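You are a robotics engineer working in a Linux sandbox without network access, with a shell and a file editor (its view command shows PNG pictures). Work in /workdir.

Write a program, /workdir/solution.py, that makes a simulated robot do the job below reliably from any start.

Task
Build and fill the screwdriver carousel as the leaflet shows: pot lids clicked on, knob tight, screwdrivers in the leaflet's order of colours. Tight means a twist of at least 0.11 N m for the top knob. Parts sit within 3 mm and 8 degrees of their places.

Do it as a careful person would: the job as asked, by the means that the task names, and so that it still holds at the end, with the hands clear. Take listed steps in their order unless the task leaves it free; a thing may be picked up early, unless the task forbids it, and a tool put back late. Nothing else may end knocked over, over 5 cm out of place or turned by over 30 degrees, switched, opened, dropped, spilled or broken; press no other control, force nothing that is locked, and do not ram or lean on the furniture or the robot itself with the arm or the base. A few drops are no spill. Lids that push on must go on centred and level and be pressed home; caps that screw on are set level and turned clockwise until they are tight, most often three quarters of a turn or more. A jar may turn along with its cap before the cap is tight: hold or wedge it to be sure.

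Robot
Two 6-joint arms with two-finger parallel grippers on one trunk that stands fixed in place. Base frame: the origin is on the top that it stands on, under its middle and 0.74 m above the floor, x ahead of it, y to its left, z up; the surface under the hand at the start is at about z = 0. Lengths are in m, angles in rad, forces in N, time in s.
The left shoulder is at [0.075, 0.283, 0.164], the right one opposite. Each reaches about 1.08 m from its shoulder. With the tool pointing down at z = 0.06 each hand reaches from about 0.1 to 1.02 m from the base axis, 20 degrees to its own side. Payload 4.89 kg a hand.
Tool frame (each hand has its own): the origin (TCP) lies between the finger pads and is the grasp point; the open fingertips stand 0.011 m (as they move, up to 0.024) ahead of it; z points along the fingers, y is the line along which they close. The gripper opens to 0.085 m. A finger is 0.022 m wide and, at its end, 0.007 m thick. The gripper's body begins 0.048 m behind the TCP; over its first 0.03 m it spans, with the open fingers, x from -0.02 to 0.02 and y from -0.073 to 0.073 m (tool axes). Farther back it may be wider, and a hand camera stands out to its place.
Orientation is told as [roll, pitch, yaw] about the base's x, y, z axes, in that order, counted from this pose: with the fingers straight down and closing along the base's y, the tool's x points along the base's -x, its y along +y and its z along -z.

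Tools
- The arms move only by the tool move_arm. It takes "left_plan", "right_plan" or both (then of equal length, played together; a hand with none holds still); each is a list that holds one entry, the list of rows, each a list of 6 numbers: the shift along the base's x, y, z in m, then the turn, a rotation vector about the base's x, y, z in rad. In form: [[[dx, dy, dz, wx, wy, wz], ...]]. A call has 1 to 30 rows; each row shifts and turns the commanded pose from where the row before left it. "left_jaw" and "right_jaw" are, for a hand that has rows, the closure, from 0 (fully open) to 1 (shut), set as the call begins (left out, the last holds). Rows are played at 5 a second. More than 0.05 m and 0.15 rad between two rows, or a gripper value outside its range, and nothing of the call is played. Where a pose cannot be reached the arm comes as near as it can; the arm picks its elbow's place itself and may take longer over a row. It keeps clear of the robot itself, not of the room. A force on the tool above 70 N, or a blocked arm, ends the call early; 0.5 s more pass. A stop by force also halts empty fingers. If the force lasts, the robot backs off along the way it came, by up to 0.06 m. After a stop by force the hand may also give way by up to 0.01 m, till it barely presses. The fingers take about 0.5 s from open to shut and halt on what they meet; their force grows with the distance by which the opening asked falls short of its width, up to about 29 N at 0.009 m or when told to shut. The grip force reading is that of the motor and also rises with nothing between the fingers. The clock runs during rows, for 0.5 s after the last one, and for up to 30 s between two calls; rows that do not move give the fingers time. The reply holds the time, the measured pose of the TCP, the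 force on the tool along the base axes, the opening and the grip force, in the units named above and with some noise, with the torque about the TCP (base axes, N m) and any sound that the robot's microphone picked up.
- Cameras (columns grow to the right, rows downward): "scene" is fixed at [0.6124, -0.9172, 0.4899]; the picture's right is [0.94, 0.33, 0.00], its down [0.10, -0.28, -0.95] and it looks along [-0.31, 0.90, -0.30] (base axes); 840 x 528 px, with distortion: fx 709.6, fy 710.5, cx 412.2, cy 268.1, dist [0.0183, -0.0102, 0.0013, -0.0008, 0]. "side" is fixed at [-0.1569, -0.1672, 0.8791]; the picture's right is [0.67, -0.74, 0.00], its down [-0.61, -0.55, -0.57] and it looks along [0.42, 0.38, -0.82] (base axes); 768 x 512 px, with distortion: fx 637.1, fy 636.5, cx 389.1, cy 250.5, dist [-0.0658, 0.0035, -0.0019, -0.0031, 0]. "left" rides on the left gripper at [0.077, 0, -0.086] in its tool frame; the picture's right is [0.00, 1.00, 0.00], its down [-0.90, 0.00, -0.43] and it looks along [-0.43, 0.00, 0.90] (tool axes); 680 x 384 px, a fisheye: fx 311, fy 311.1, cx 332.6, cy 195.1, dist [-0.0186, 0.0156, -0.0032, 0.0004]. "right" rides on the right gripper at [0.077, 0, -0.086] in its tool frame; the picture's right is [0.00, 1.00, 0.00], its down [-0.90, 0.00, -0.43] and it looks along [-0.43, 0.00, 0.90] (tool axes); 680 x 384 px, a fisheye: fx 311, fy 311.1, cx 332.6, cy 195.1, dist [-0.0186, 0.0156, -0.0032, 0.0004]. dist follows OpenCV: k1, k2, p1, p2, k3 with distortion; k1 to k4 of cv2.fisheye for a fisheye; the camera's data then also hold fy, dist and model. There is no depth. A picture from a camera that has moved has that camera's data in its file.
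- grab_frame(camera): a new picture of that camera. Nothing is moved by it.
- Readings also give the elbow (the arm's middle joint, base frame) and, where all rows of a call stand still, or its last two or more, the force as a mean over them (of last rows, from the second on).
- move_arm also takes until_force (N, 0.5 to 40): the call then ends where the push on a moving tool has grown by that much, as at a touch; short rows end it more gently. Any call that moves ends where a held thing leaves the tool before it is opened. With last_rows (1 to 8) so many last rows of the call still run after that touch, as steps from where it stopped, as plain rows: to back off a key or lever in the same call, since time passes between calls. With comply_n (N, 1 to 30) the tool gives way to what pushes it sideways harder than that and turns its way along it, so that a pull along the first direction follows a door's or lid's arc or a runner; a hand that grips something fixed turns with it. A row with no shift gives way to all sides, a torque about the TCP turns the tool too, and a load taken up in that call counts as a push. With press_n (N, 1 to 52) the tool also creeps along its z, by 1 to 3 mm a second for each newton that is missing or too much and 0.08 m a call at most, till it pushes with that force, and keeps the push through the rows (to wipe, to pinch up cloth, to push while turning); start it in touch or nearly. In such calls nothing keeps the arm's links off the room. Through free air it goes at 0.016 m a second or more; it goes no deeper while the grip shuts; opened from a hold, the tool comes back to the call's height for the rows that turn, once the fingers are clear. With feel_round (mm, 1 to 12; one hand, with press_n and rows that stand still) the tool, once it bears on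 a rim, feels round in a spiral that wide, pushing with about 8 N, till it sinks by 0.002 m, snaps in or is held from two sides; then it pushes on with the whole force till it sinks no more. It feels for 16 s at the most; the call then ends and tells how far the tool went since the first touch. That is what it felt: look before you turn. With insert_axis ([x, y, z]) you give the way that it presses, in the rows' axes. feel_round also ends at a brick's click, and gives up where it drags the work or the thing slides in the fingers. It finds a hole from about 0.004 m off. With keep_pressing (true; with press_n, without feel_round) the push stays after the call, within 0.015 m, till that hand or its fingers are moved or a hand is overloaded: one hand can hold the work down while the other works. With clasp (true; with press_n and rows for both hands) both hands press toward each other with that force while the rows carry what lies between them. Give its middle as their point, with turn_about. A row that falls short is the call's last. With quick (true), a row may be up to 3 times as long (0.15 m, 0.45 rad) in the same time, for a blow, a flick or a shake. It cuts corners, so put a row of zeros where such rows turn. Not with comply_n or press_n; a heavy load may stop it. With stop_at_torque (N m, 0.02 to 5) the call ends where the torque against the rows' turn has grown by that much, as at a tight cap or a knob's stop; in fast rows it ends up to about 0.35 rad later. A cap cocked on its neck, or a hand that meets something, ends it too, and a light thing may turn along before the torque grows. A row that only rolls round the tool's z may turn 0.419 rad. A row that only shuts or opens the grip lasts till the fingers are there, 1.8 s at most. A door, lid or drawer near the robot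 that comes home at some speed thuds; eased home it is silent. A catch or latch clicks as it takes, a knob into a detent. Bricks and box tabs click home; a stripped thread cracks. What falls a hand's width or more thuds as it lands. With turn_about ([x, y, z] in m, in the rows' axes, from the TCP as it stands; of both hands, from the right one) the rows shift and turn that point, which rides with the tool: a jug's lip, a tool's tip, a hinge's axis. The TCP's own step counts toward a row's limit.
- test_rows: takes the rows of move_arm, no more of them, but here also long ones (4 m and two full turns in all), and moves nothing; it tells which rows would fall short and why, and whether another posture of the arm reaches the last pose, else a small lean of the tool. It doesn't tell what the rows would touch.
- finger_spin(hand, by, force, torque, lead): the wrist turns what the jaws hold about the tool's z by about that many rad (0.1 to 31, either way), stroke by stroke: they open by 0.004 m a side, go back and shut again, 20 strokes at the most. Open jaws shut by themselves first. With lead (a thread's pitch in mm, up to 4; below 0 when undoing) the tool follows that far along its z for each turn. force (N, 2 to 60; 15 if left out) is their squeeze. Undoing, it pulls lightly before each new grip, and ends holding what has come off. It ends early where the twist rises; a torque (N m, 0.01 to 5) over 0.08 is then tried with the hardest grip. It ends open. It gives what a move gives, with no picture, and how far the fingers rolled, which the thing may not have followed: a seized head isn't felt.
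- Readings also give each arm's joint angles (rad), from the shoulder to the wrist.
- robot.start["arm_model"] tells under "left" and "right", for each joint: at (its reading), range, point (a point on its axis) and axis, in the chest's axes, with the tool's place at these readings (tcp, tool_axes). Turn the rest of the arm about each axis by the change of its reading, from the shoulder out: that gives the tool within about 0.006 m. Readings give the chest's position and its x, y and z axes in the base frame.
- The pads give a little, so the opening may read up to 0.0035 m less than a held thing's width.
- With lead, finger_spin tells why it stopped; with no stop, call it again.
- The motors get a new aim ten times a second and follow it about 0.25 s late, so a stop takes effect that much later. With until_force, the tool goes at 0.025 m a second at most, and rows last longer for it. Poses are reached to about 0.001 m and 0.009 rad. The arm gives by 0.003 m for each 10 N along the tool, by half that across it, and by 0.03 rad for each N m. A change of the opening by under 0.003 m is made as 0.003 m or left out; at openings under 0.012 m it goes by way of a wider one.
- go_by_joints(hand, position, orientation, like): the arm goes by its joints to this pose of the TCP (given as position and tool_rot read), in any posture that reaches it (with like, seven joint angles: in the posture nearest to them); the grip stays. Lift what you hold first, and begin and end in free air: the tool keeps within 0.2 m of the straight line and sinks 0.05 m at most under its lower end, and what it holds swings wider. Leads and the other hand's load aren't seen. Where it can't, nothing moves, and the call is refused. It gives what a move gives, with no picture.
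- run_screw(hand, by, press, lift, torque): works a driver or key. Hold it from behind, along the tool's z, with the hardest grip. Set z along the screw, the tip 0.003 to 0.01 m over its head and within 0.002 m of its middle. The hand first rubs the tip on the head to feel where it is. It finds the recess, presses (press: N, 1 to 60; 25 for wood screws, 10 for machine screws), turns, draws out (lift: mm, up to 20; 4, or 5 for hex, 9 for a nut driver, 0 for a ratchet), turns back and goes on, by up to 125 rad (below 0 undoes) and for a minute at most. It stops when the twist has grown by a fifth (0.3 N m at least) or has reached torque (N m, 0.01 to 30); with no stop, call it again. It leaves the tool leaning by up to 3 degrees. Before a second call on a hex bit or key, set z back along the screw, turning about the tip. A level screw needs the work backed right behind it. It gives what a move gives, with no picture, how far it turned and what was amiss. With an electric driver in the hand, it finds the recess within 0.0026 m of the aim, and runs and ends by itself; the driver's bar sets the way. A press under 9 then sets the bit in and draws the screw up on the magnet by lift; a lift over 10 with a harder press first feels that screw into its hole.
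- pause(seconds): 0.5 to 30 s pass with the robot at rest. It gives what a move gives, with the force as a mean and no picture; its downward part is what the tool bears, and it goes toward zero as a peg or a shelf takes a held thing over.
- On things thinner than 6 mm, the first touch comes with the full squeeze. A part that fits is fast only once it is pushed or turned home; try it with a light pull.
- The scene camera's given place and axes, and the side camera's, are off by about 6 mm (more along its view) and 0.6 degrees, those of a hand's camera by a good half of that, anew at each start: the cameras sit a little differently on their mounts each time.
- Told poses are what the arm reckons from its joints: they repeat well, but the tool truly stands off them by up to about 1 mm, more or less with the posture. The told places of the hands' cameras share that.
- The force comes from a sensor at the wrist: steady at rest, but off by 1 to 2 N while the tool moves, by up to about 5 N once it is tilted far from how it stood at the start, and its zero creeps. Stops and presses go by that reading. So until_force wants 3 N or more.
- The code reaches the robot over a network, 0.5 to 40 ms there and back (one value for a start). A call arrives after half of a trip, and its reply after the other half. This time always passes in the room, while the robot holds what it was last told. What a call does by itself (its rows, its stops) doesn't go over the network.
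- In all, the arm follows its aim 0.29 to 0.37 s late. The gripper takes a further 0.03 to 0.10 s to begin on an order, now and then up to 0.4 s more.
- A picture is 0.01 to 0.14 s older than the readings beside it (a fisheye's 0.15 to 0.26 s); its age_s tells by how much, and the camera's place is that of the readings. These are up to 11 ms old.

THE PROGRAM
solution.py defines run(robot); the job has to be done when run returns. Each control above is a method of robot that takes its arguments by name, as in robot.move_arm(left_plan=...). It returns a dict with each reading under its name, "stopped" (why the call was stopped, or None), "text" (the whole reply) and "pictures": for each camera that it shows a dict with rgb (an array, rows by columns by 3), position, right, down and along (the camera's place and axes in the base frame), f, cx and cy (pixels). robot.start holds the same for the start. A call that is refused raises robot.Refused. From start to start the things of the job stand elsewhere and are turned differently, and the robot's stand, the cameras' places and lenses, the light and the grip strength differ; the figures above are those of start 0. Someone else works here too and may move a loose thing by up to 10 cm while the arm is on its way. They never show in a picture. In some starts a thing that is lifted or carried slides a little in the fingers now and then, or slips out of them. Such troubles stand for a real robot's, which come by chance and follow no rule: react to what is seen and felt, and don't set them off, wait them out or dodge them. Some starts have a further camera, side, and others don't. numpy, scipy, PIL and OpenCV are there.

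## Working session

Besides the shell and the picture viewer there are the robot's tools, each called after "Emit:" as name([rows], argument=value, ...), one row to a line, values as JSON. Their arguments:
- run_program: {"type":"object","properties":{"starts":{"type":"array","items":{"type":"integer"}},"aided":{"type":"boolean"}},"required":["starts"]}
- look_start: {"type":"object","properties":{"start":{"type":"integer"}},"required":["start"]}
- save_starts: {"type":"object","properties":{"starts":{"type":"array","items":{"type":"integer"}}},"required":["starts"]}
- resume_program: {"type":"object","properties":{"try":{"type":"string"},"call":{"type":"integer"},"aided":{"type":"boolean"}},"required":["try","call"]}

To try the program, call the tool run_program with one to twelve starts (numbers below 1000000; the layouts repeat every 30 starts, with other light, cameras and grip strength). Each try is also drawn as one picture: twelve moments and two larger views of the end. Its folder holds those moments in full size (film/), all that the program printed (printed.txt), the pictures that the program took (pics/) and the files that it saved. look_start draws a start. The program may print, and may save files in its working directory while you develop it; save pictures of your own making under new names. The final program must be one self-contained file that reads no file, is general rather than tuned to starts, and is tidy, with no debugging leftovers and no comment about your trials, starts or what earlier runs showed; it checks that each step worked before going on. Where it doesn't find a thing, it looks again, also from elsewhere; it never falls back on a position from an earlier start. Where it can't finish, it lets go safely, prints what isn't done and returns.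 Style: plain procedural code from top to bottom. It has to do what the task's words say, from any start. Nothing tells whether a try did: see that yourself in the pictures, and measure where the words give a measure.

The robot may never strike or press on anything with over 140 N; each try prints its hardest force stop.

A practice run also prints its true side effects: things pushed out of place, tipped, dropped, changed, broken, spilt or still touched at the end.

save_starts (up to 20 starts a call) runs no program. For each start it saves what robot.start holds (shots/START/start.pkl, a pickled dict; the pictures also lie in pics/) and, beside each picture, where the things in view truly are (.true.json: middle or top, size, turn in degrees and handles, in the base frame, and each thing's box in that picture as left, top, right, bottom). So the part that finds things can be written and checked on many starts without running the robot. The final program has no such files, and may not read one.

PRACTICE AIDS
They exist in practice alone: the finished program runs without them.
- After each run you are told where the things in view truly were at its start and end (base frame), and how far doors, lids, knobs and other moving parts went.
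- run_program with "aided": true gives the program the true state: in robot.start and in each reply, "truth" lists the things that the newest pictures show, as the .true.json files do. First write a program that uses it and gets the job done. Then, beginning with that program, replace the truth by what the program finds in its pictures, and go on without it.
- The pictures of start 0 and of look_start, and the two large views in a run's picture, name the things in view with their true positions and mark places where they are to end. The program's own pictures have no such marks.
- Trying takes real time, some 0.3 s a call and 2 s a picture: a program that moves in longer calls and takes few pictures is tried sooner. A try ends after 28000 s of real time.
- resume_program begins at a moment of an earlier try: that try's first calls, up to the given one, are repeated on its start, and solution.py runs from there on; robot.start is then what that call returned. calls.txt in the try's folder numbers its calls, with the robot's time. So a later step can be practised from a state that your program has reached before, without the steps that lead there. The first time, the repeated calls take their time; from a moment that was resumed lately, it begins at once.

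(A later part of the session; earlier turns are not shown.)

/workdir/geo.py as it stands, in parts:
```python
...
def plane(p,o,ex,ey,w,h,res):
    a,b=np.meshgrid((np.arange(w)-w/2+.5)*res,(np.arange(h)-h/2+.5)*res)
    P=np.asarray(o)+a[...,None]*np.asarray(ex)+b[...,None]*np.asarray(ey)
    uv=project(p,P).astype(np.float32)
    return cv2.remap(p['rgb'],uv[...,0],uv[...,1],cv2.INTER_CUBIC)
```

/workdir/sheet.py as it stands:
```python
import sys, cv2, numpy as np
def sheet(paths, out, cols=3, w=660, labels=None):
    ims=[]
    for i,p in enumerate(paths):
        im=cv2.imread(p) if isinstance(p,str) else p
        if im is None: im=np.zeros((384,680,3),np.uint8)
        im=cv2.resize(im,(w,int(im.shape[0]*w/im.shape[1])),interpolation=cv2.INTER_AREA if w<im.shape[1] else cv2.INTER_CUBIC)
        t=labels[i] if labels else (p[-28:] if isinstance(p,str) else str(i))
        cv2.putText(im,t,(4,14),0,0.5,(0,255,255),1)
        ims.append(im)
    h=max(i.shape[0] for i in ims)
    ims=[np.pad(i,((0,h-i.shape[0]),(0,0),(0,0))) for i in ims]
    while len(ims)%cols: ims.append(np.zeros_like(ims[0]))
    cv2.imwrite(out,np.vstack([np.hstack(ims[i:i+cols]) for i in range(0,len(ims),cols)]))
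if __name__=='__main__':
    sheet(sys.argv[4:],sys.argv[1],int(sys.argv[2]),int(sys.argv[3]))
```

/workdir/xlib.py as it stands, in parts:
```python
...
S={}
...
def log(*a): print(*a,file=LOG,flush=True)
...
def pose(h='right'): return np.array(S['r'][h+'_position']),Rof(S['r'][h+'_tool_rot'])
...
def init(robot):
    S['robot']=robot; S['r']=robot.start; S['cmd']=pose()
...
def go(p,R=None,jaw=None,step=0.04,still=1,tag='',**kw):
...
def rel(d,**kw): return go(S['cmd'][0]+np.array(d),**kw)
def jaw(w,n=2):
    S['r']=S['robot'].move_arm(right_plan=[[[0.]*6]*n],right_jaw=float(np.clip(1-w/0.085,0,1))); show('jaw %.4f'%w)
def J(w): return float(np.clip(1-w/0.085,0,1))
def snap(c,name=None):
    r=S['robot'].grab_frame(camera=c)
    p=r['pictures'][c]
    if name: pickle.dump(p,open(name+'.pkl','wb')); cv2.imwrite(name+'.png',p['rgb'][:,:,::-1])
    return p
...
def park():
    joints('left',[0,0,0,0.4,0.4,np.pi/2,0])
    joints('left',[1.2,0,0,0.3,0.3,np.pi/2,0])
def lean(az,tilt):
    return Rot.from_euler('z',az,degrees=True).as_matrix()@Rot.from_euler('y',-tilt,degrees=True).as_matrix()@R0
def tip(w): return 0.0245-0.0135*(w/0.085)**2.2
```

Emit:
resume_program(try="007_start0", call=17)

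```text
start 0: the program ran to its end; ended at 52 s after 17 calls; force stops 0; side effects: car bearing is still touched; picture: runs/008_start0/film.png
truly, at the start (base frame, m): carousel foot middle [0.284, 0.112, 0.066], turned -91.0 degrees; thrust bearing middle [0.257, 0.428, 0.005], turned -68.0 degrees; lower turntable middle [0.45, 0.08, 0.013], turned -98.0 degrees; screw pot middle [0.204, 0.001, 0.012], turned -152.0 degrees; screw pot middle [0.124, 0.148, 0.012], turned 164.0 degrees; screw pot middle [0.338, -0.02, 0.012], turned 102.0 degrees; column middle [0.395, 0.209, 0.025], turned -65.0 degrees; holder disc middle [0.416, 0.356, 0.01], turned 137.0 degrees; red screwdriver middle [0.236, 0.311, 0.06], turned -94.0 degrees; orange screwdriver middle [0.189, 0.272, 0.06], turned -94.0 degrees; yellow screwdriver middle [0.229, 0.227, 0.06], turned -94.0 degrees; green screwdriver middle [0.195, 0.356, 0.06], turned -94.0 degrees; teal screwdriver middle [0.239, 0.352, 0.06], turned -94.0 degrees; blue screwdriver middle [0.192, 0.314, 0.06], turned -94.0 degrees; purple screwdriver middle [0.232, 0.269, 0.06], turned -94.0 degrees; pink screwdriver middle [0.185, 0.23, 0.06], turned -94.0 degrees
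truly, at the end (base frame, m): carousel foot middle [0.284, 0.112, 0.066], turned -91.0 degrees; thrust bearing middle [0.284, 0.112, 0.017], turned -113.0 degrees; lower turntable middle [0.45, 0.08, 0.013], turned -98.0 degrees; screw pot middle [0.204, 0.001, 0.012], turned -152.0 degrees; screw pot middle [0.124, 0.148, 0.012], turned 164.0 degrees; screw pot middle [0.338, -0.02, 0.012], turned 102.0 degrees; column middle [0.395, 0.209, 0.025], turned -65.0 degrees; holder disc middle [0.416, 0.356, 0.01], turned 137.0 degrees; red screwdriver middle [0.234, 0.31, 0.06], turned -94.0 degrees; orange screwdriver middle [0.188, 0.271, 0.06], turned -94.0 degrees; yellow screwdriver middle [0.229, 0.226, 0.06], turned -94.0 degrees; green screwdriver middle [0.194, 0.355, 0.06], turned -94.0 degrees; teal screwdriver middle [0.237, 0.352, 0.06], turned -94.0 degrees; blue screwdriver middle [0.191, 0.313, 0.06], turned -94.0 degrees; purple screwdriver middle [0.232, 0.268, 0.06], turned -94.0 degrees; pink screwdriver middle [0.185, 0.229, 0.06], turned -94.0 degrees
```

```bash
cd /workdir && ls runs | tail -2; cut -c1-230 runs/008*/log.txt
```

```text
007_start0
008_start0
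go  [283.7 106.1 138.6]  t 31.3 [284.  106.1 138.7] [  0.  -27.9  90. ] F [0.1, -0.1, -1.2] T [0.0, 0.0, 0.02] w 0.0311 28.5  
go  [283.7 106.1 128.6]  t 33.0 [284.2 106.3 128.6] [  0.  -27.9  90. ] F [-0.1, 0.2, -0.2] T [-0.08, 0.0, 0.02] w 0.0311 28.4  
go  [283.7 106.1 118.6]  t 34.4 [284.1 106.3 119.3] [  0.  -27.9  90. ] F [-0.7, 0.0, -0.6] T [-0.04, -0.07, -0.01] w 0.0311 29.1  
go  [283.7 106.1 108.6]  t 35.9 [284.3 106.1 109.2] [  0.  -27.9  90. ] F [-0.5, 0.7, -0.4] T [-0.13, -0.05, 0.0] w 0.0311 28.7  
go  [283.7 106.1  98.6]  t 37.3 [284.4 106.2  98.7] [  0.  -27.9  90. ] F [0.0, 0.4, -0.8] T [-0.07, 0.01, 0.03] w 0.0311 28.6  
go  [283.7 106.1  88.6]  t 38.8 [284.1 106.2  88.7] [  0.  -27.9  90. ] F [0.3, 0.6, -0.4] T [-0.11, -0.01, 0.03] w 0.0311 28.7  
go  [283.7 106.1  78.6]  t 40.2 [284.  106.1  79. ] [  0.  -27.9  90. ] F [-0.5, 0.5, -0.4] T [-0.11, -0.07, -0.02] w 0.0311 28.5  
go  [283.7 106.1  68.6]  t 41.7 [284.1 106.   68.7] [  0.  -27.9  90. ] F [-0.4, 0.5, -0.3] T [-0.13, -0.04, 0.01] w 0.0311 28.3  
go  [283.7 106.1  58.6]  t 43.4 [284.4 106.1  59. ] [  0.  -27.9  90. ] F [-0.7, 0.5, -0.8] T [-0.07, -0.08, -0.02] w 0.0311 28.8  
go  [283.7 106.1  48.6]  t 45.0 [284.3 106.3  49.1] [  0.  -27.9  90. ] F [-1.0, 0.2, -0.8] T [-0.05, -0.09, -0.03] w 0.0311 28.8  
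go  [283.7 106.1  38.6]  t 46.7 [284.3 106.3  39.5] [  0.  -27.9  90. ] F [-0.7, 0.3, -0.8] T [-0.07, -0.08, -0.03] w 0.0311 29.1  
go  [283.7 106.1  37.6]  t 48.1 [284.3 106.3  38.5] [  0.  -27.9  90. ] F [-0.3, 0.8, 0.4] T [-0.1, -0.06, -0.02] w 0.0311 29.0  
go  [283.7 106.1  36.6]  t 49.3 [284.3 106.3  38.5] [  0.1 -27.9  89.9] F [-0.9, 0.8, 2.8] T [-0.14, -0.04, -0.03] w 0.0311 28.7  
go  [283.7 106.1  35.6]  t 50.6 [284.3 106.3  38.5] [  0.1 -28.   89.9] F [-1.0, 0.2, 5.1] T [-0.11, 0.04, -0.02] w 0.0311 28.4  
go  [283.7 106.1  34.6]  t 51.9 [284.4 106.3  38.4] [  0.2 -28.   89.9] F [-1.5, -0.1, 7.5] T [-0.13, 0.05, -0.03] w 0.0311 28.6  
```

```bash
cd /workdir && cat > t1.py <<'E'
def run(robot):
    init(robot)
    go([.45,-.2,.35]); go([.56,-.62,.33],lean(0,0),jaw=J(.04),still=2)
    for k,az in enumerate([10,100,-80]):
        go([.56,-.62,.33],lean(az,0),still=3); p=snap('scene'); p['tcp']=pose(); pickle.dump(p,open('g%d.pkl'%k,'wb'))
    jaw(0.02,4); p=snap('scene'); p['tcp']=pose(); pickle.dump(p,open('g3.pkl','wb'))
    for w in (.085,.07,.06,.05,.04,.03,.02,.01,0):
        jaw(w,4); snap('right','j%d'%(w*1000))
E
cat xlib.py t1.py > solution.py
```

```text
(no output)
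```

Emit:
run_program(starts=[0])

```text
start 0: the program ran to its end; ended at 35 s after 28 calls; force stops 0; side effects: none; picture: runs/009_start0/film.png
truly, at the start (base frame, m): carousel foot middle [0.284, 0.112, 0.066], turned -91.0 degrees; thrust bearing middle [0.257, 0.428, 0.005], turned -68.0 degrees; lower turntable middle [0.45, 0.08, 0.013], turned -98.0 degrees; screw pot middle [0.204, 0.001, 0.012], turned -152.0 degrees; screw pot middle [0.124, 0.148, 0.012], turned 164.0 degrees; screw pot middle [0.338, -0.02, 0.012], turned 102.0 degrees; column middle [0.395, 0.209, 0.025], turned -65.0 degrees; holder disc middle [0.416, 0.356, 0.01], turned 137.0 degrees; red screwdriver middle [0.236, 0.311, 0.06], turned -94.0 degrees; orange screwdriver middle [0.189, 0.272, 0.06], turned -94.0 degrees; yellow screwdriver middle [0.229, 0.227, 0.06], turned -94.0 degrees; green screwdriver middle [0.195, 0.356, 0.06], turned -94.0 degrees; teal screwdriver middle [0.239, 0.352, 0.06], turned -94.0 degrees; blue screwdriver middle [0.192, 0.314, 0.06], turned -94.0 degrees; purple screwdriver middle [0.232, 0.269, 0.06], turned -94.0 degrees; pink screwdriver middle [0.185, 0.23, 0.06], turned -94.0 degrees
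truly, at the end (base frame, m): carousel foot middle [0.284, 0.112, 0.066], turned -91.0 degrees; thrust bearing middle [0.257, 0.428, 0.005], turned -68.0 degrees; lower turntable middle [0.45, 0.08, 0.013], turned -98.0 degrees; screw pot middle [0.204, 0.001, 0.012], turned -152.0 degrees; screw pot middle [0.124, 0.148, 0.012], turned 164.0 degrees; screw pot middle [0.338, -0.02, 0.012], turned 102.0 degrees; column middle [0.395, 0.209, 0.025], turned -65.0 degrees; holder disc middle [0.416, 0.356, 0.01], turned 137.0 degrees; red screwdriver middle [0.236, 0.311, 0.06], turned -94.0 degrees; orange screwdriver middle [0.189, 0.272, 0.06], turned -94.0 degrees; yellow screwdriver middle [0.229, 0.227, 0.06], turned -94.0 degrees; green screwdriver middle [0.195, 0.356, 0.06], turned -94.0 degrees; teal screwdriver middle [0.239, 0.352, 0.06], turned -94.0 degrees; blue screwdriver middle [0.192, 0.314, 0.06], turned -94.0 degrees; purple screwdriver middle [0.232, 0.269, 0.06], turned -94.0 degrees; pink screwdriver middle [0.185, 0.23, 0.06], turned -94.0 degrees
```

```bash
cd /workdir && grep jaw runs/009*/log.txt | awk '{print $2,$(NF-1),$NF}' | tr '\n' ';'; python3 - <<'E'
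from geo import *
ims=[]
for k in range(4):
    p=pickle.load(open('runs/009_start0/g%d.pkl'%k,'rb')); t,R=p['tcp']
    ex=R[:,0] if k==0 else R[:,1]
    res=0.0005
    im=plane(p,t+[0,0,.12],ex,[0,0,-1],480,680,res)[:,:,::-1].copy()
    im=np.clip((im/255.)**0.55*255,0,255).astype(np.uint8)
    for a in range(-120,121,20): cv2.line(im,(240+2*a,0),(240+2*a,680),(0,255,255) if a==0 else (255,160,0),1); cv2.putText(im,str(a),(242+2*a,12),0,.35,(0,0,255))
    for a in range(-40,290,20): cv2.line(im,(0,580-2*a),(480,580-2*a),(0,255,255) if a==0 else (255,160,0),1); cv2.putText(im,str(a),(2,578-2*a),0,.35,(0,0,255))
    ims.append(im)
cv2.imwrite('v/a.png',np.hstack(ims))
E
```

```text
0.0200 0.0199 0.0;0.0850 0.0851 0.1;0.0700 0.0703 0.0;0.0600 0.0605 0.1;0.0500 0.0504 0.0;0.0400 0.0403 0.1;0.0300 0.0304 0.0;0.0200 0.0203 0.2;0.0100 0.0105 0.0;0.0000 0.0 21.0;
```

View /workdir/v/a.png

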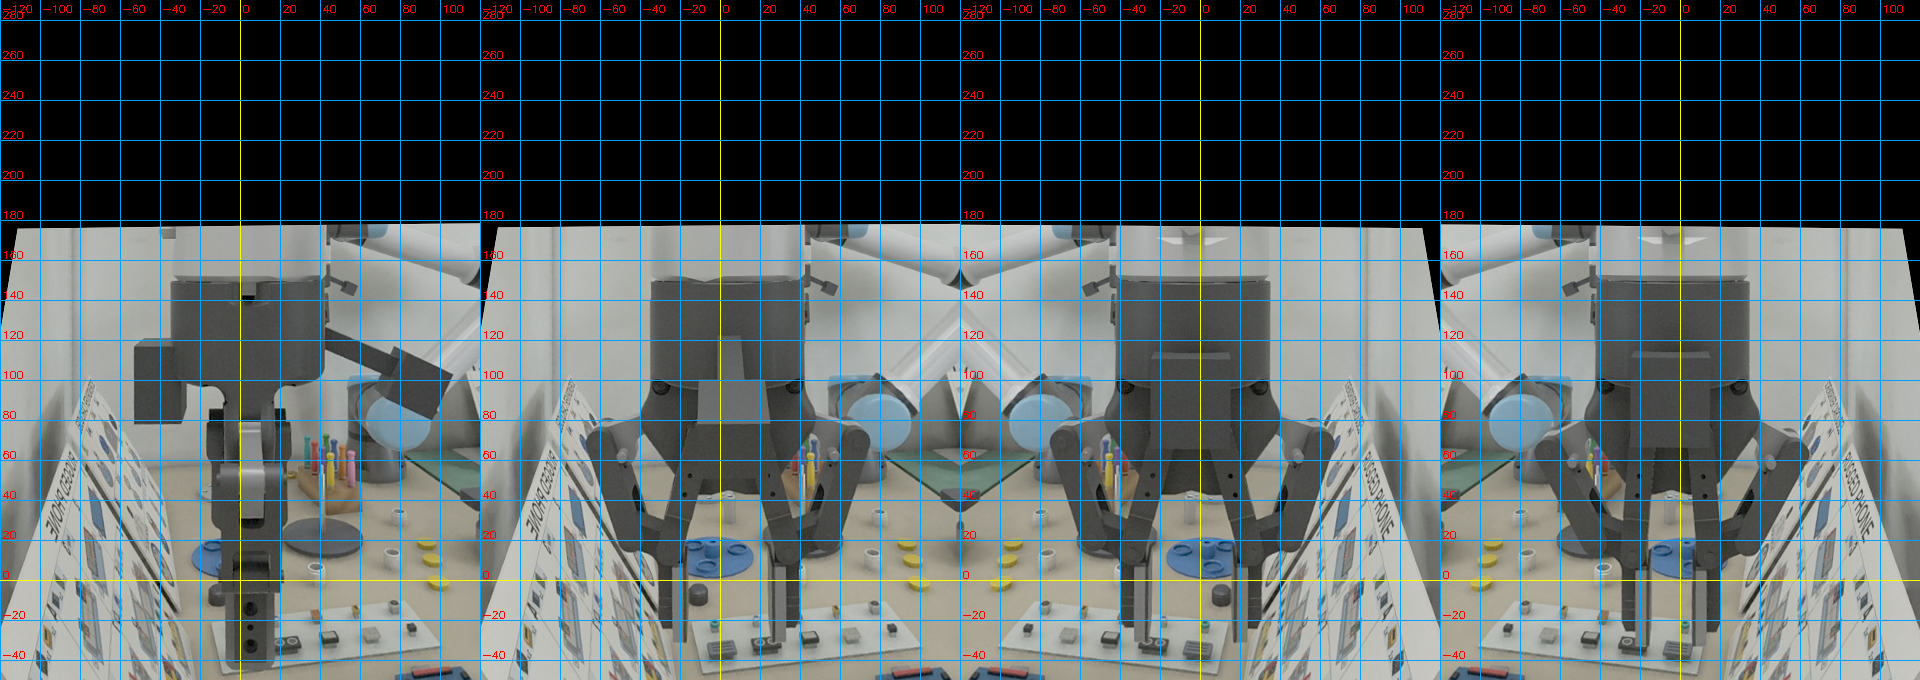

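```bash
cd /workdir && python3 - <<'E'
s=open('xlib.py').read()
s=s.replace("def tip(w): return 0.0245-0.0135*(w/0.085)**2.2","""def tip(w): return 0.011+0.05715*(np.sqrt(1-(w/0.1143-0.092)**2)-0.759)
def turn(az,tilt=0,p=None):
    a0=np.degrees(S['r']['right_tool_rot'][2]); a0=(a0+125)%360-125
    p0=S['cmd'][0]; p=p0 if p is None else np.array(p)
    n=int(abs(az-a0)//120)+1
    for k in range(1,n+1): go(p0+(p-p0)*k/n,lean(a0+(az-a0)*k/n,tilt),still=0)""")
open('xlib.py','w').write(s)
E
cat > t1.py <<'E'
def run(robot):
    init(robot)
    F=np.array([.284,.1116,0])
    seats=[-34,206,86]
    for k,(P,sa) in enumerate(zip([(.3371,-.0207),(.2037,.0008),(.1235,.148)],seats)):
        P=np.array([*P,0]); az=[146,146,180][k]
        turn(az,0,P+[0,0,.17]); go(P+[0,0,.07],jaw=J(.04),still=2)
        go(P+[0,0,.034],step=.02,still=2); jaw(0); o=P-pose()[0]; R=pose()[1]
        rel([0,0,.14])
        a2=(sa+180+120)%360-120
        Q=F+.044*np.array([np.cos(np.radians(sa)),np.sin(np.radians(sa)),0])
        turn(a2,0,Q+[0,0,.174]); o=lean(a2,0)@lean(az,0).T@o
        go(Q+[0,0,.034]-o,still=2); snap('right','p%da'%k)
        go(Q+[0,0,.02]-o,until_force=6,step=.003); log('part z',pose()[0][2]+o[2])
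        snap('right','p%db'%k); jaw(.038); rel([0,0,.12]); 
    snap('right','pe')
    for k,(P,sa) in enumerate(zip([(.16,-.0659),(.1333,.0006),(.1171,.0558)],seats)):
        P=np.array([*P,0]); az=180
        turn(az,0,P+[0,0,.17]); go(P+[0,0,.06],jaw=J(.042),still=2)
        go(P+[0,0,.026],step=.02,still=2); jaw(0); o=P-pose()[0]; R=pose()[1]
        rel([0,0,.15])
        a2=(sa+180+120)%360-120
        Q=F+.044*np.array([np.cos(np.radians(sa)),np.sin(np.radians(sa)),0])
        turn(a2,0,Q+[0,0,.174]); o=lean(a2,0)@lean(az,0).T@o
        go(Q+[0,0,.054]-o,still=2); snap('right','l%da'%k)
        go(Q+[0,0,.04]-o,until_force=5,step=.003); log('part z',pose()[0][2]+o[2])
        snap('right','l%db'%k)
        if k<2:
          for i in range(8):
            r=rel([0,0,-.002],still=1); log('part z',pose()[0][2]+o[2])
            if r['right_contact_force'][2]>45: break
          snap('right','l%dc'%k)
          go(pose()[0])
        jaw(.04); rel([0,0,.02]); jaw(0,3)
        rel([0,0,-.02],until_force=5,step=.004)
        for i in range(8):
            r=rel([0,0,-.002],still=1)
            if r['right_contact_force'][2]>45: break
        rel([0,0,.12]); snap('right','l%dd'%k)
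    snap('scene','end')
E
cat xlib.py t1.py > solution.py
```

```text
(no output)
```

Emit:
resume_program(try="007_start0", call=50)

```text
start 0: the program ran to its end; ended at 250 s after 140 calls; force stops 0; side effects: none; picture: runs/010_start0/film.png
truly, at the start (base frame, m): carousel foot middle [0.284, 0.112, 0.066], turned -91.0 degrees; thrust bearing middle [0.257, 0.428, 0.005], turned -68.0 degrees; lower turntable middle [0.45, 0.08, 0.013], turned -98.0 degrees; screw pot middle [0.204, 0.001, 0.012], turned -152.0 degrees; screw pot middle [0.124, 0.148, 0.012], turned 164.0 degrees; screw pot middle [0.338, -0.02, 0.012], turned 102.0 degrees; column middle [0.395, 0.209, 0.025], turned -65.0 degrees; holder disc middle [0.416, 0.356, 0.01], turned 137.0 degrees; red screwdriver middle [0.236, 0.311, 0.06], turned -94.0 degrees; orange screwdriver middle [0.189, 0.272, 0.06], turned -94.0 degrees; yellow screwdriver middle [0.229, 0.227, 0.06], turned -94.0 degrees; green screwdriver middle [0.195, 0.356, 0.06], turned -94.0 degrees; teal screwdriver middle [0.239, 0.352, 0.06], turned -94.0 degrees; blue screwdriver middle [0.192, 0.314, 0.06], turned -94.0 degrees; purple screwdriver middle [0.232, 0.269, 0.06], turned -94.0 degrees; pink screwdriver middle [0.185, 0.23, 0.06], turned -94.0 degrees
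truly, at the end (base frame, m): carousel foot middle [0.284, 0.112, 0.066], turned -91.0 degrees; thrust bearing middle [0.284, 0.112, 0.017], turned -113.0 degrees; lower turntable middle [0.451, 0.082, 0.013], turned -101.0 degrees; screw pot middle [0.232, 0.083, 0.026], turned 125.0 degrees; screw pot middle [0.285, 0.156, 0.024], turned -109.0 degrees; screw pot middle [0.322, 0.09, 0.024], turned 103.0 degrees; column middle [0.395, 0.209, 0.025], turned -65.0 degrees; holder disc middle [0.416, 0.356, 0.01], turned 137.0 degrees; red screwdriver middle [0.234, 0.31, 0.06], turned -94.0 degrees; orange screwdriver middle [0.188, 0.271, 0.06], turned -94.0 degrees; yellow screwdriver middle [0.229, 0.226, 0.06], turned -94.0 degrees; green screwdriver middle [0.194, 0.355, 0.06], turned -94.0 degrees; teal screwdriver middle [0.237, 0.352, 0.06], turned -94.0 degrees; blue screwdriver middle [0.191, 0.313, 0.06], turned -94.0 degrees; purple screwdriver middle [0.232, 0.268, 0.06], turned -94.0 degrees; pink screwdriver middle [0.185, 0.229, 0.06], turned -94.0 degrees
```

```bash
cd /workdir && grep -v "^go .* F \[-\?[01]\.., -\?[01]\.., -\?[01]\..\].*[0-9]  $" runs/010*/log.txt | sed 's/; the commanded.*//; s/ T \[[^]]*\]//' | cut -c1-200; cd runs/010*; python3 ../../sheet.py ../../v/a.png 3 660 p0a.png p1b.png pe.png l0a.png l0b.png l0c.png l2b.png l2d.png end.png
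```

```text
jaw 0.0000 t 66.5 [337.7 -20.7  34.3] [  0.   -0.2 146.2] F [-0.2, 0.1, 0.8] w 0.0273 28.8  
part z 0.019800000000000005
jaw 0.0380 t 74.7 [321.4  87.5  54.1] [  0.   -0.2 146.2] F [-0.2, -0.1, 0.4] w 0.0385 0.0  
jaw 0.0000 t 82.1 [203.9   0.2  34.5] [  0.   -0.2 146.1] F [0.1, -0.2, 0.7] w 0.028 28.9  
part z 0.020699999999999996
jaw 0.0380 t 93.2 [243.2  91.9  55.2] [ 0.1 -0.4 26.2] F [0.1, 0.2, 0.0] w 0.0385 0.0  
jaw 0.0000 t 105.0 [123.3 147.9  32.9] [   0.1   -0.5 -179.6] F [-0.4, -0.1, 0.3] w 0.0273 28.7  
part z 0.01930000000000001
jaw 0.0380 t 120.7 [285.  154.7  52.1] [  0.   -0.3 -93.7] F [0.3, -0.3, -0.1] w 0.0385 0.0  
jaw 0.0000 t 135.8 [159.3 -64.8  24.7] [   0.2   -0.5 -179.6] F [-0.2, 0.1, 0.2] w 0.0308 28.8  
part z 0.038099999999999995
part z 0.0361
part z 0.0342
go  [319.7  89.2  56.8]  t 146.3 [319.7  89.3  57.9] [  0.   -0.3 146.2] F [-0.4, -0.1, 3.0] w 0.0308 28.6  
part z 0.0332
go  [319.7  89.2  54.8]  t 147.4 [319.9  89.4  57.7] [  0.   -0.3 146.2] F [-0.6, -0.2, 5.6] w 0.0308 29.1  
part z 0.033
go  [319.7  89.2  52.8]  t 148.4 [320.1  89.6  57.4] [ -0.1  -0.3 146.2] F [-0.7, -0.3, 9.8] w 0.0308 28.4  
part z 0.0327
go  [319.7  89.2  50.8]  t 149.5 [320.2  89.3  57.3] [ -0.2  -0.3 146.3] F [-0.7, -0.2, 14.6] w 0.0308 28.7  
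part z 0.0326
go  [319.7  89.2  48.8]  t 150.6 [320.5  89.6  57.1] [ -0.3  -0.2 146.3] F [-1.0, -0.1, 19.3] w 0.0308 28.6  
part z 0.0324
go  [319.7  89.2  46.8]  t 151.6 [320.6  90.2  55.9] [ -0.3  -0.2 146.3] F [-1.9, -0.7, 21.8] w 0.0308 28.9  ['heard: snap']
part z 0.0312
go  [320.6  90.2  55.9]  t 152.7 [320.7  90.3  56.4] [  0.   -0.3 146.2] F [-0.4, 0.3, 2.0] w 0.0308 28.9  
jaw 0.0400 t 154.0 [320.6  90.1  56.2] [  0.   -0.3 146.2] F [-0.7, 0.2, 0.3] w 0.0399 0.0  
jaw 0.0000 t 156.5 [320.5  89.8  76.1] [  0.   -0.3 146.2] F [-0.1, -0.6, 0.1] w 0.0 23.5  
go  [320.6  90.2  55.9] {'until_force': 5} t 158.3 [320.8  90.4  65.3] [  0.   -0.3 146.2] F [-0.3, -0.4, 2.0] w 0.0 18.8 stopped in row 6 (right hand): TOUCH
go  [320.8  90.4  63.3]  t 159.3 [320.9  90.6  65. ] [ -0.1  -0.3 146.2] F [-0.5, -0.8, 4.9] w 0.0 19.1  
go  [320.8  90.4  61.3]  t 160.4 [320.7  90.7  64.8] [ -0.2  -0.2 146.2] F [-0.2, -1.2, 9.2] w 0.0 19.1  
go  [320.8  90.4  59.3]  t 161.4 [321.1  90.8  64.2] [ -0.3  -0.3 146.3] F [-1.1, -0.4, 14.3] w 0.0 18.5  
go  [320.8  90.4  57.3]  t 162.5 [321.2  91.3  64.2] [ -0.3  -0.2 146.2] F [-0.8, -2.1, 16.4] w 0.0 19.1  
go  [320.8  90.4  55.3]  t 163.6 [321.6  91.3  64.3] [ -0.4  -0.2 146.3] F [-1.9, -1.7, 21.3] w 0.0 19.3  
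go  [320.8  90.4  53.3]  t 164.6 [321.7  91.4  64.2] [ -0.5  -0.2 146.2] F [-1.1, -1.4, 25.7] w 0.0 19.2  
go  [320.8  90.4  51.3]  t 165.7 [321.9  91.7  64.1] [ -0.6  -0.1 146.2] F [-1.3, -1.9, 30.3] w 0.0 18.8  
go  [320.8  90.4  49.3]  t 166.7 [322.2  92.3  63.9] [ -0.6  -0.1 146.2] F [-1.9, -2.8, 34.6] w 0.0 19.0  
jaw 0.0000 t 174.5 [133.7   0.   25.4] [   0.1   -0.2 -179.6] F [-0.6, -0.4, 0.6] w 0.0304 29.1  
part z 0.039200000000000006
part z 0.0376
go  [245.1  92.3  60.6]  t 187.2 [245.1  92.4  61.4] [ 0.1 -0.4 26.4] F [-0.2, -0.5, 2.3] w 0.0304 28.9  
part z 0.036000000000000004
go  [245.1  92.3  58.6]  t 188.2 [245.2  92.5  61.3] [ 0.1 -0.4 26.4] F [-0.3, -0.7, 5.1] w 0.0304 28.5  
part z 0.0359
go  [245.1  92.3  56.6]  t 189.3 [245.4  92.9  61.1] [ 0.1 -0.4 26.4] F [-0.6, -1.5, 9.7] w 0.0304 28.7  
part z 0.0357
go  [245.1  92.3  54.6]  t 190.4 [245.5  93.3  60. ] [-0.1 -0.6 26.4] F [0.5, -1.1, 12.8] w 0.0304 29.5  
part z 0.0346
go  [245.1  92.3  52.6]  t 191.4 [245.8  93.   59.5] [ 0.  -0.6 26.4] F [0.0, 0.0, 15.7] w 0.0304 28.4  
part z 0.0341
go  [245.1  92.3  50.6]  t 192.5 [245.9  93.5  58.7] [-0.1 -0.6 26.4] F [0.4, -0.7, 18.0] w 0.0304 28.8  
part z 0.0333
go  [245.1  92.3  48.6]  t 193.5 [246.3  93.3  57.3] [ 0.  -0.6 26.4] F [-0.1, -0.1, 20.2] w 0.0304 28.7  
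part z 0.0319
jaw 0.0400 t 195.9 [245.8  93.   57.5] [ 0.1 -0.4 26.4] F [-0.4, -0.1, 0.2] w 0.0403 0.2  
jaw 0.0000 t 198.6 [245.8  93.1  77.6] [ 0.1 -0.4 26.4] F [-0.3, -0.3, -0.5] w 0.0 19.2  
go  [246.3  93.3  57.3] {'until_force': 5} t 200.1 [245.7  93.   70.3] [ 0.1 -0.3 26.4] F [-0.1, -0.2, 1.2] w 0.0 19.9 stopped in row 4 (right hand): TOUCH
go  [245.7  93.   68.3]  t 201.1 [245.6  93.   70. ] [ 0.1 -0.3 26.4] F [-0.7, -0.6, 4.4] w 0.0 19.3  
go  [245.7  93.   66.3]  t 202.2 [246.   93.6  68.5] [ 0.1 -0.3 26.4] F [-1.4, -1.2, 6.2] w 0.0 19.2  
go  [245.7  93.   64.3]  t 203.2 [246.2  94.   68.3] [ 0.2 -0.4 26.4] F [-0.8, -1.3, 10.1] w 0.0 18.5  
go  [245.7  93.   62.3]  t 204.3 [246.2  94.6  68.5] [ 0.2 -0.5 26.4] F [-0.4, -1.6, 14.8] w 0.0 19.0  
go  [245.7  93.   60.3]  t 205.3 [246.3  94.6  68.3] [ 0.3 -0.6 26.4] F [-1.1, -1.3, 19.4] w 0.0 19.0  
go  [245.7  93.   58.3]  t 206.4 [246.6  94.9  68.2] [ 0.3 -0.5 26.4] F [-1.5, -1.8, 24.1] w 0.0 19.5  
go  [245.7  93.   56.3]  t 207.5 [246.7  95.2  68.1] [ 0.3 -0.5 26.4] F [-1.7, -1.9, 26.5] w 0.0 19.0  
go  [245.7  93.   54.3]  t 208.5 [246.8  95.2  68. ] [ 0.5 -0.7 26.4] F [-1.4, -0.9, 30.9] w 0.0 18.8  
jaw 0.0000 t 219.7 [117.8  55.1  26.4] [   0.    -0.1 -179.9] F [0.1, -0.3, 0.4] w 0.0304 28.6  
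part z 0.03910000000000001
jaw 0.0400 t 235.4 [287.6 156.4  65.5] [  0.1  -0.3 -93.9] F [0.1, -0.4, -0.1] w 0.0395 0.0  
jaw 0.0000 t 238.1 [287.3 156.   85.3] [  0.1  -0.3 -93.9] F [0.2, -0.2, 0.3] w 0.0 23.5  
go  [287.6 156.4  65.5] {'until_force': 5} t 240.2 [288.2 156.6  68.3] [  0.   -0.4 -93.9] F [0.2, -0.7, 2.5] w 0.0 24.3 stopped in row 7 (right hand): TOUCH
go  [288.2 156.6  66.3]  t 241.3 [288.3 156.7  68. ] [  0.1  -0.3 -93.9] F [-0.1, -0.9, 4.5] w 0.0 23.3  
go  [288.2 156.6  64.3]  t 242.3 [288.4 157.   67.5] [  0.1  -0.3 -93.9] F [-0.8, -1.3, 9.0] w 0.0 18.9  
go  [288.2 156.6  62.3]  t 243.4 [288.2 157.3  67.4] [  0.2  -0.3 -93.9] F [0.2, -1.3, 11.8] w 0.0 18.6  
go  [288.2 156.6  60.3]  t 244.4 [288.4 157.2  67.2] [  0.2  -0.2 -93.9] F [-0.3, -0.9, 15.8] w 0.0 19.3  
go  [288.2 156.6  58.3]  t 245.5 [288.6 157.5  67.1] [  0.2  -0.2 -93.9] F [-0.8, -1.4, 20.5] w 0.0 18.9  
go  [288.2 156.6  56.3]  t 246.6 [289.2 157.8  66.9] [  0.2  -0.2 -93.9] F [-1.1, -1.5, 24.6] w 0.0 19.1  
go  [288.2 156.6  54.3]  t 247.6 [289.3 158.1  66.8] [  0.3  -0.2 -93.9] F [-0.4, -1.7, 29.1] w 0.0 18.8  
go  [288.2 156.6  52.3]  t 248.7 [289.6 158.6  66.6] [  0.3  -0.2 -93.9] F [-0.8, -2.7, 34.0] w 0.0 19.4  
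```

View /workdir/v/a.png

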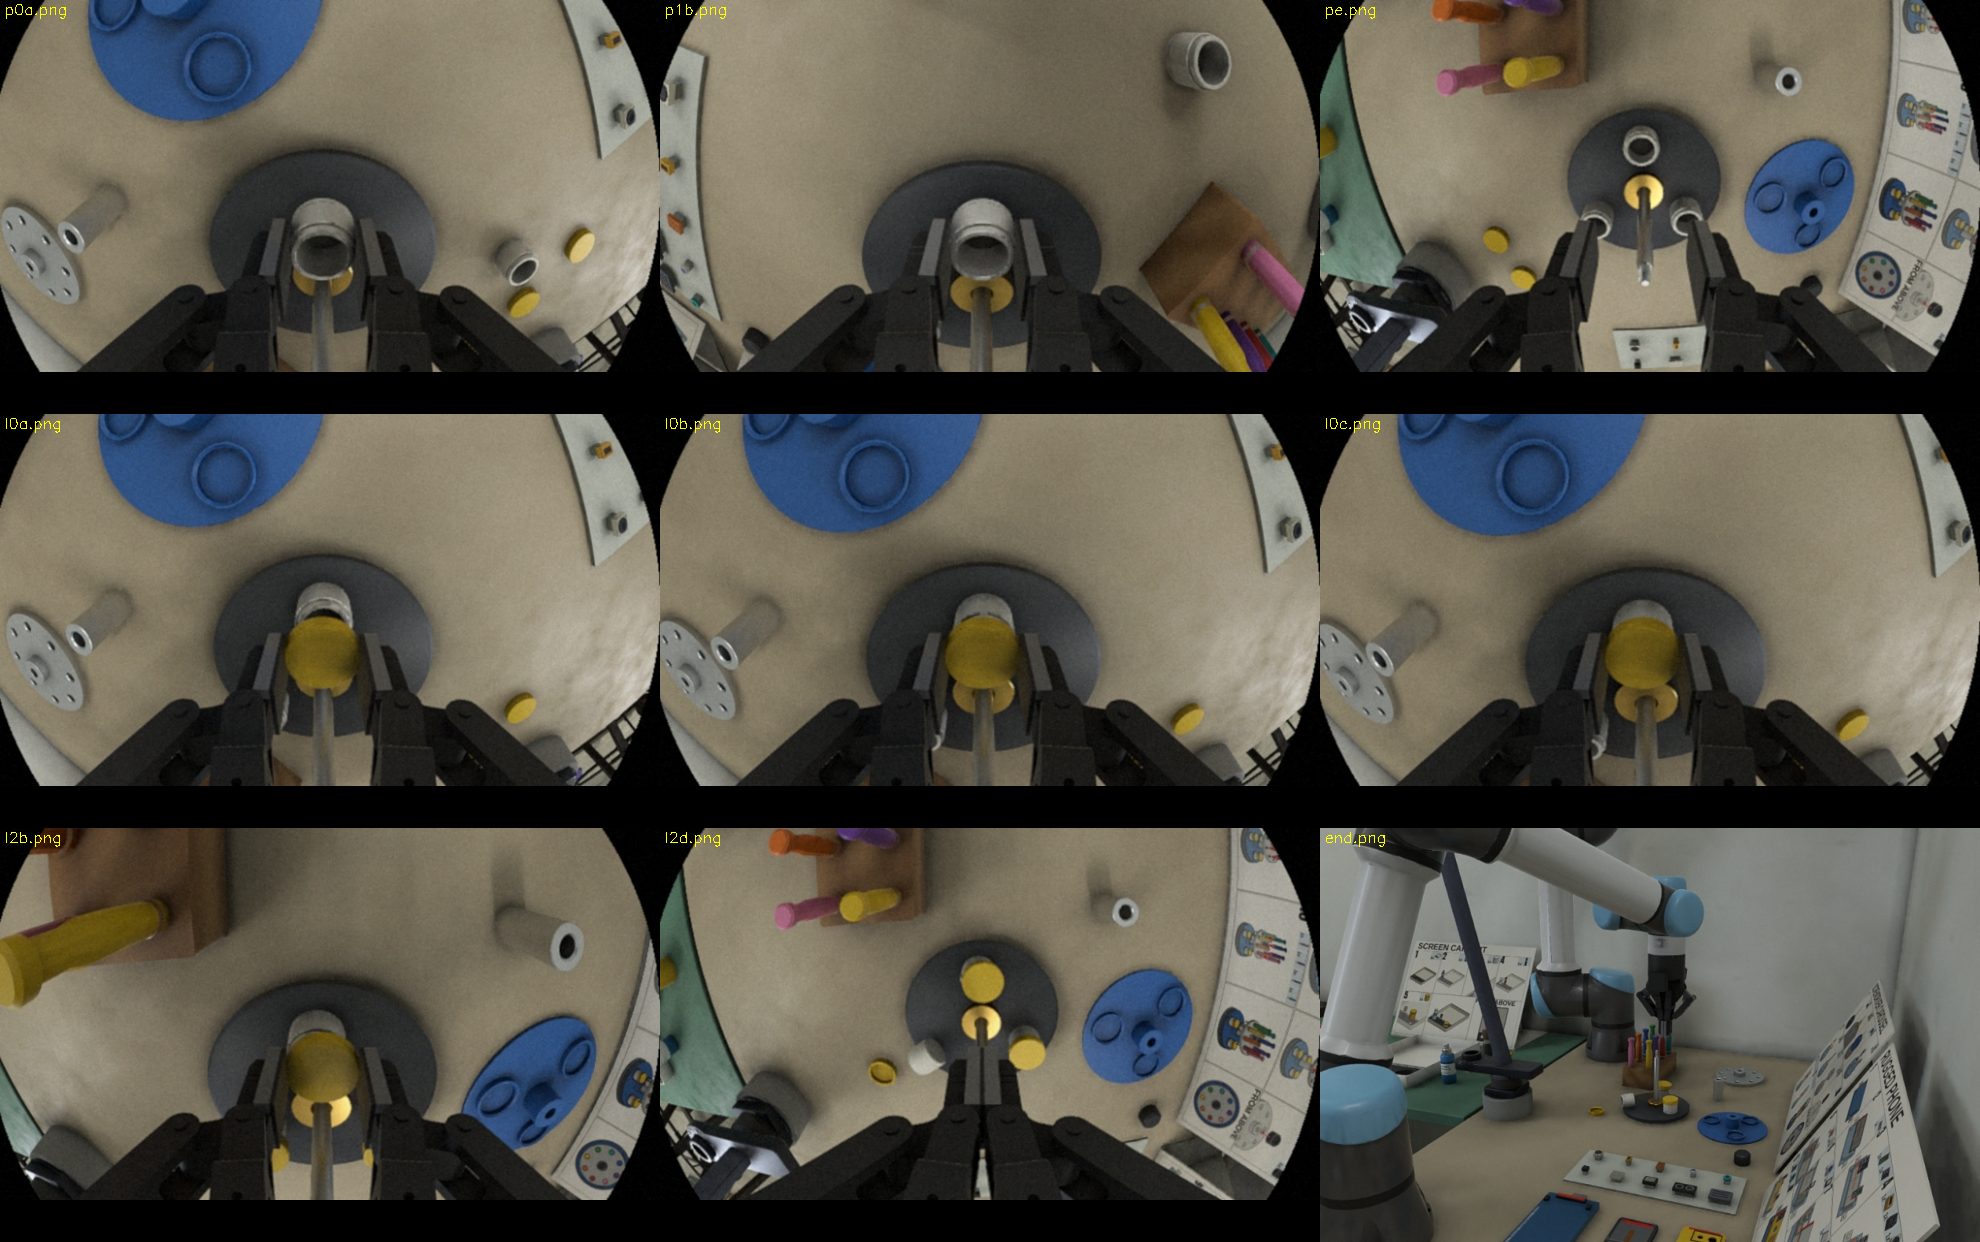

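```bash
cd /workdir && ls runs/010_start0 runs/010_start0/film; head -5 runs/010_start0/calls.txt; head -3 runs/010_start0/log.txt | cut -c1-200; ls runs/010_start0/pics | head -8; cat runs/010_start0/printed.txt | head
```

```text
runs/010_start0:
calls.txt
end.pkl
end.png
film
film.png
l0a.pkl
l0a.png
l0b.pkl
l0b.png
l0c.pkl
l0c.png
l0d.pkl
l0d.png
l1a.pkl
l1a.png
l1b.pkl
l1b.png
l1c.pkl
l1c.png
l1d.pkl
l1d.png
l2a.pkl
l2a.png
l2b.pkl
l2b.png
l2d.pkl
l2d.png
log.txt
p0a.pkl
p0a.png
p0b.pkl
p0b.png
p1a.pkl
p1a.png
p1b.pkl
p1b.png
p2a.pkl
p2a.png
p2b.pkl
p2b.png
pe.pkl
pe.png
pics
printed.txt
solution.py

runs/010_start0/film:
00_28s.png
01_47s.png
02_58s.png
03_75s.png
04_92s.png
05_110s.png
06_122s.png
07_147s.png
08_174s.png
09_206s.png
10_231s.png
11_250s.png
1 6.3 s move_arm
2 11.0 s move_arm
3 15.4 s move_arm
4 17.5 s move_arm
5 17.5 s grab_frame
go  [337.1 -20.7 170. ]  t 62.1 [337.5 -20.8 170.3] [  0.3  -0.6 146.2] F [-0.2, 0.2, 0.2] T [-0.04, -0.02, 0.01] w 0.0399 0.0  
go  [337.1 -20.7  70. ]  t 63.7 [337.5 -20.8  70. ] [  0.1  -0.2 146.2] F [0.2, 0.1, 0.1] T [-0.03, 0.04, 0.02] w 0.0399 0.1  
go  [337.1 -20.7  34. ]  t 65.2 [337.7 -20.7  34.2] [  0.   -0.2 146.2] F [-0.2, 0.7, 0.7] T [-0.12, -0.02, 0.02] w 0.0399 0.1  
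062_right.json
062_right.png
072_right.json
072_right.png
074_right.json
074_right.png
088_right.json
088_right.png
```

```bash
cd /workdir && paste <(sed -n 25,52p runs/007_start0/calls.txt) <(sed -n 25,52p runs/010_start0/calls.txt); cd runs/010_start0/film; python3 ../../../sheet.py ../../../v/a.png 3 500 00_28s.png 01_47s.png 02_58s.png
```

```text
25 37.5 s move_arm	25 37.5 s move_arm
26 39.4 s move_arm	26 39.4 s move_arm
27 39.4 s grab_frame	27 39.4 s grab_frame
28 41.3 s move_arm	28 41.3 s move_arm
29 43.1 s move_arm	29 43.1 s move_arm
30 43.2 s grab_frame	30 43.2 s grab_frame
31 45.7 s move_arm	31 45.7 s move_arm
32 45.7 s grab_frame	32 45.7 s grab_frame
33 45.8 s grab_frame	33 45.8 s grab_frame
34 47.1 s move_arm	34 47.1 s move_arm
35 48.8 s move_arm	35 48.4 s move_arm
36 48.8 s grab_frame	36 48.5 s grab_frame
37 48.8 s grab_frame	37 48.5 s grab_frame
38 50.7 s move_arm	38 50.4 s move_arm
39 52.0 s move_arm	39 51.7 s move_arm
40 52.0 s grab_frame	40 51.7 s grab_frame
41 53.7 s move_arm	41 53.1 s move_arm
42 55.0 s move_arm	42 54.1 s move_arm
43 56.5 s move_arm	43 55.2 s move_arm
44 56.5 s grab_frame	44 55.2 s grab_frame
45 56.6 s grab_frame	45 55.3 s grab_frame
46 56.6 s grab_frame	46 55.3 s grab_frame
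47 58.0 s move_arm	47 56.8 s move_arm
48 59.2 s move_arm	48 58.1 s move_arm
49 60.9 s move_arm	49 59.8 s move_arm
50 60.9 s grab_frame	50 59.8 s grab_frame
	51 62.1 s move_arm
	52 63.7 s move_arm
```

View /workdir/v/a.png

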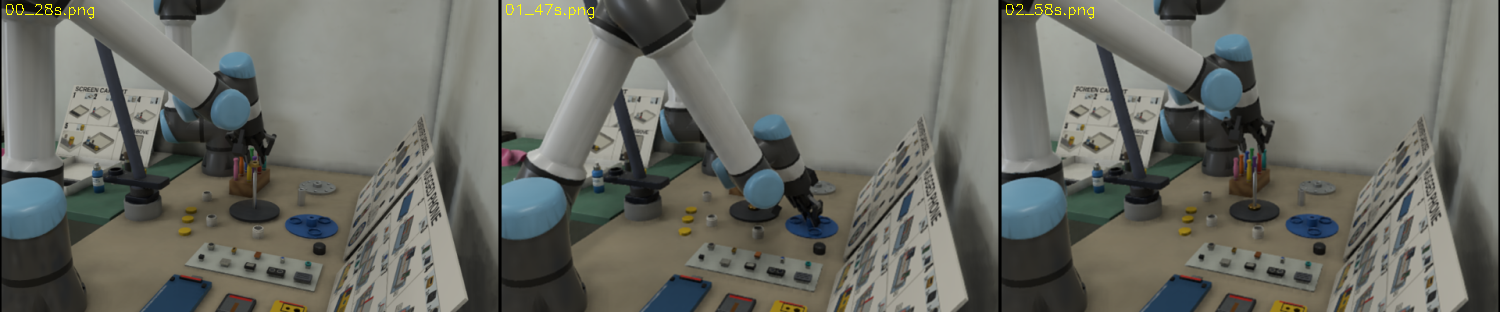

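```bash
cd /workdir && cat > t1.py <<'E'
def U(a): return np.array([np.cos(np.radians(a)),np.sin(np.radians(a)),0])
def pick(P,az,tilt,z,w,back=0):
    P=np.array([*P,0]); g=P+[0,0,z]-back*U(az)
    turn(az,tilt,[g[0],g[1],.2]); go(g+[0,0,.035],jaw=J(w),still=2); go(g,step=.02,still=2); jaw(0); o=P-pose()[0]
    r=rel([0,0,.17]); assert not r['stopped'] and r['right_width']>.01
    return lean(az,tilt).T@o
def run(robot):
    init(robot); park()
    F=np.array([.284,.1116,0])
    for P,az,z,w,back,zb in (((.257,.428),125,.0265,.046,.0055,.012),((.4495,.0799),52,.0315,.038,.004,.021)):
        o=lean(90,28)@pick(P,az,28,z,w,back)
        turn(90,28,F+[0,0,.17]-o); go(F+[0,0,.137]-o,still=2); go(F+[0,0,.11]-o,step=.004); go(F+[0,0,zb+.003]-o,step=.008)
        go(F+[0,0,zb-.004]-o,until_force=5,step=.002); log('part z',pose()[0][2]+o[2])
        jaw(w); rel(-.03*lean(90,28)[:,2]); rel([0,0,.14])
    snap('right','tt')
    seats=[-30,210,90]
    for k,(P,sa) in enumerate(zip([(.3371,-.0207),(.2037,.0008),(.1235,.148)],seats)):
        a2=(sa+180+120)%360-120; Q=F+.044*U(sa)
        o=lean(a2,0)@pick(P,[146,146,180][k],0,.034,.04)
        turn(a2,0,Q+[0,0,.174]); go(Q+[0,0,.034]-o,still=2); snap('right','p%da'%k)
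        go(Q+[0,0,.02]-o,until_force=6,step=.003); log('part z',pose()[0][2]+o[2])
        jaw(.038); rel([0,0,.12]); 
    snap('right','pe')
    for k,(P,sa) in enumerate(zip([(.16,-.0659),(.1333,.0006),(.1171,.0558)],seats)):
        a2=(sa+180+120)%360-120; Q=F+.044*U(sa)
        o=lean(a2,0)@pick(P,180,0,.026,.042)
        turn(a2,0,Q+[0,0,.174]); go(Q+[0,0,.054]-o,still=2)
        go(Q+[0,0,.04]-o,until_force=5,step=.003); log('part z',pose()[0][2]+o[2])
        snap('right','l%db'%k)
        for i in range(8):
            r=rel([0,0,-.002],still=1); log('part z',pose()[0][2]+o[2])
            if 'snap' in r['text']: break
        snap('right','l%dc'%k)
        go(pose()[0]); jaw(.04); rel([0,0,.12]); snap('right','l%dd'%k)
    for n,P,az,z,w,zb in (('col',(.3947,.2084),90,.049,.036,.047),('disc',(.4154,.3557),90,.034,.04,.096)):
        o=lean(90,0)@pick(P,az,0,z,w)
        turn(90,0,F+[0,0,.17]-o); go(F+[0,0,.137]-o,still=2); snap('right',n+'a');go(F+[0,0,.11]-o,step=.004); go(F+[0,0,zb+.003]-o,step=.008)
        go(F+[0,0,zb-.004]-o,until_force=5,step=.002); log('part z',pose()[0][2]+o[2])
        jaw(w); rel([0,0,.1]); snap('right',n+'b')
    o=lean(90,0)@pick((.4918,-.0445),30,0,.027,.04)
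    turn(90,0,F+[0,0,.17]-o); go(F+[0,0,.137]-o,still=2); snap('right','ka')
    go(F+[0,0,.11]-o,until_force=4,step=.002); log('part z',pose()[0][2]+o[2],o); snap('right','kb')
E
cat xlib.py t1.py > solution.py
```

```text
(no output)
```

Emit:
run_program(starts=[0])

```text
start 0: the program ran to its end; ended at 274 s after 175 calls; force stops 1, the hardest at 73 N; side effects: car knob is still touched; picture: runs/011_start0/film.png
truly, at the start (base frame, m): carousel foot middle [0.284, 0.112, 0.066], turned -91.0 degrees; thrust bearing middle [0.257, 0.428, 0.005], turned -68.0 degrees; lower turntable middle [0.45, 0.08, 0.013], turned -98.0 degrees; screw pot middle [0.204, 0.001, 0.012], turned -152.0 degrees; screw pot middle [0.124, 0.148, 0.012], turned 164.0 degrees; screw pot middle [0.338, -0.02, 0.012], turned 102.0 degrees; column middle [0.395, 0.209, 0.025], turned -65.0 degrees; holder disc middle [0.416, 0.356, 0.01], turned 137.0 degrees; red screwdriver middle [0.236, 0.311, 0.06], turned -94.0 degrees; orange screwdriver middle [0.189, 0.272, 0.06], turned -94.0 degrees; yellow screwdriver middle [0.229, 0.227, 0.06], turned -94.0 degrees; green screwdriver middle [0.195, 0.356, 0.06], turned -94.0 degrees; teal screwdriver middle [0.239, 0.352, 0.06], turned -94.0 degrees; blue screwdriver middle [0.192, 0.314, 0.06], turned -94.0 degrees; purple screwdriver middle [0.232, 0.269, 0.06], turned -94.0 degrees; pink screwdriver middle [0.185, 0.23, 0.06], turned -94.0 degrees
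truly, at the end (base frame, m): carousel foot middle [0.284, 0.112, 0.066], turned -91.0 degrees; thrust bearing middle [0.284, 0.112, 0.017], turned -103.0 degrees; lower turntable middle [0.284, 0.112, 0.034], turned -62.0 degrees; screw pot middle [0.246, 0.091, 0.037], turned 90.0 degrees; screw pot middle [0.285, 0.155, 0.037], turned -107.0 degrees; screw pot middle [0.321, 0.089, 0.037], turned 101.0 degrees; column middle [0.284, 0.112, 0.072], turned -67.0 degrees; holder disc middle [0.284, 0.112, 0.106], turned 140.0 degrees; red screwdriver middle [0.236, 0.31, 0.06], turned -95.0 degrees; orange screwdriver middle [0.189, 0.272, 0.06], turned -95.0 degrees; yellow screwdriver middle [0.229, 0.226, 0.06], turned -95.0 degrees; green screwdriver middle [0.196, 0.356, 0.06], turned -95.0 degrees; teal screwdriver middle [0.24, 0.352, 0.06], turned -96.0 degrees; blue screwdriver middle [0.193, 0.314, 0.06], turned -95.0 degrees; purple screwdriver middle [0.233, 0.268, 0.06], turned -95.0 degrees; pink screwdriver middle [0.186, 0.23, 0.06], turned -95.0 degrees
```

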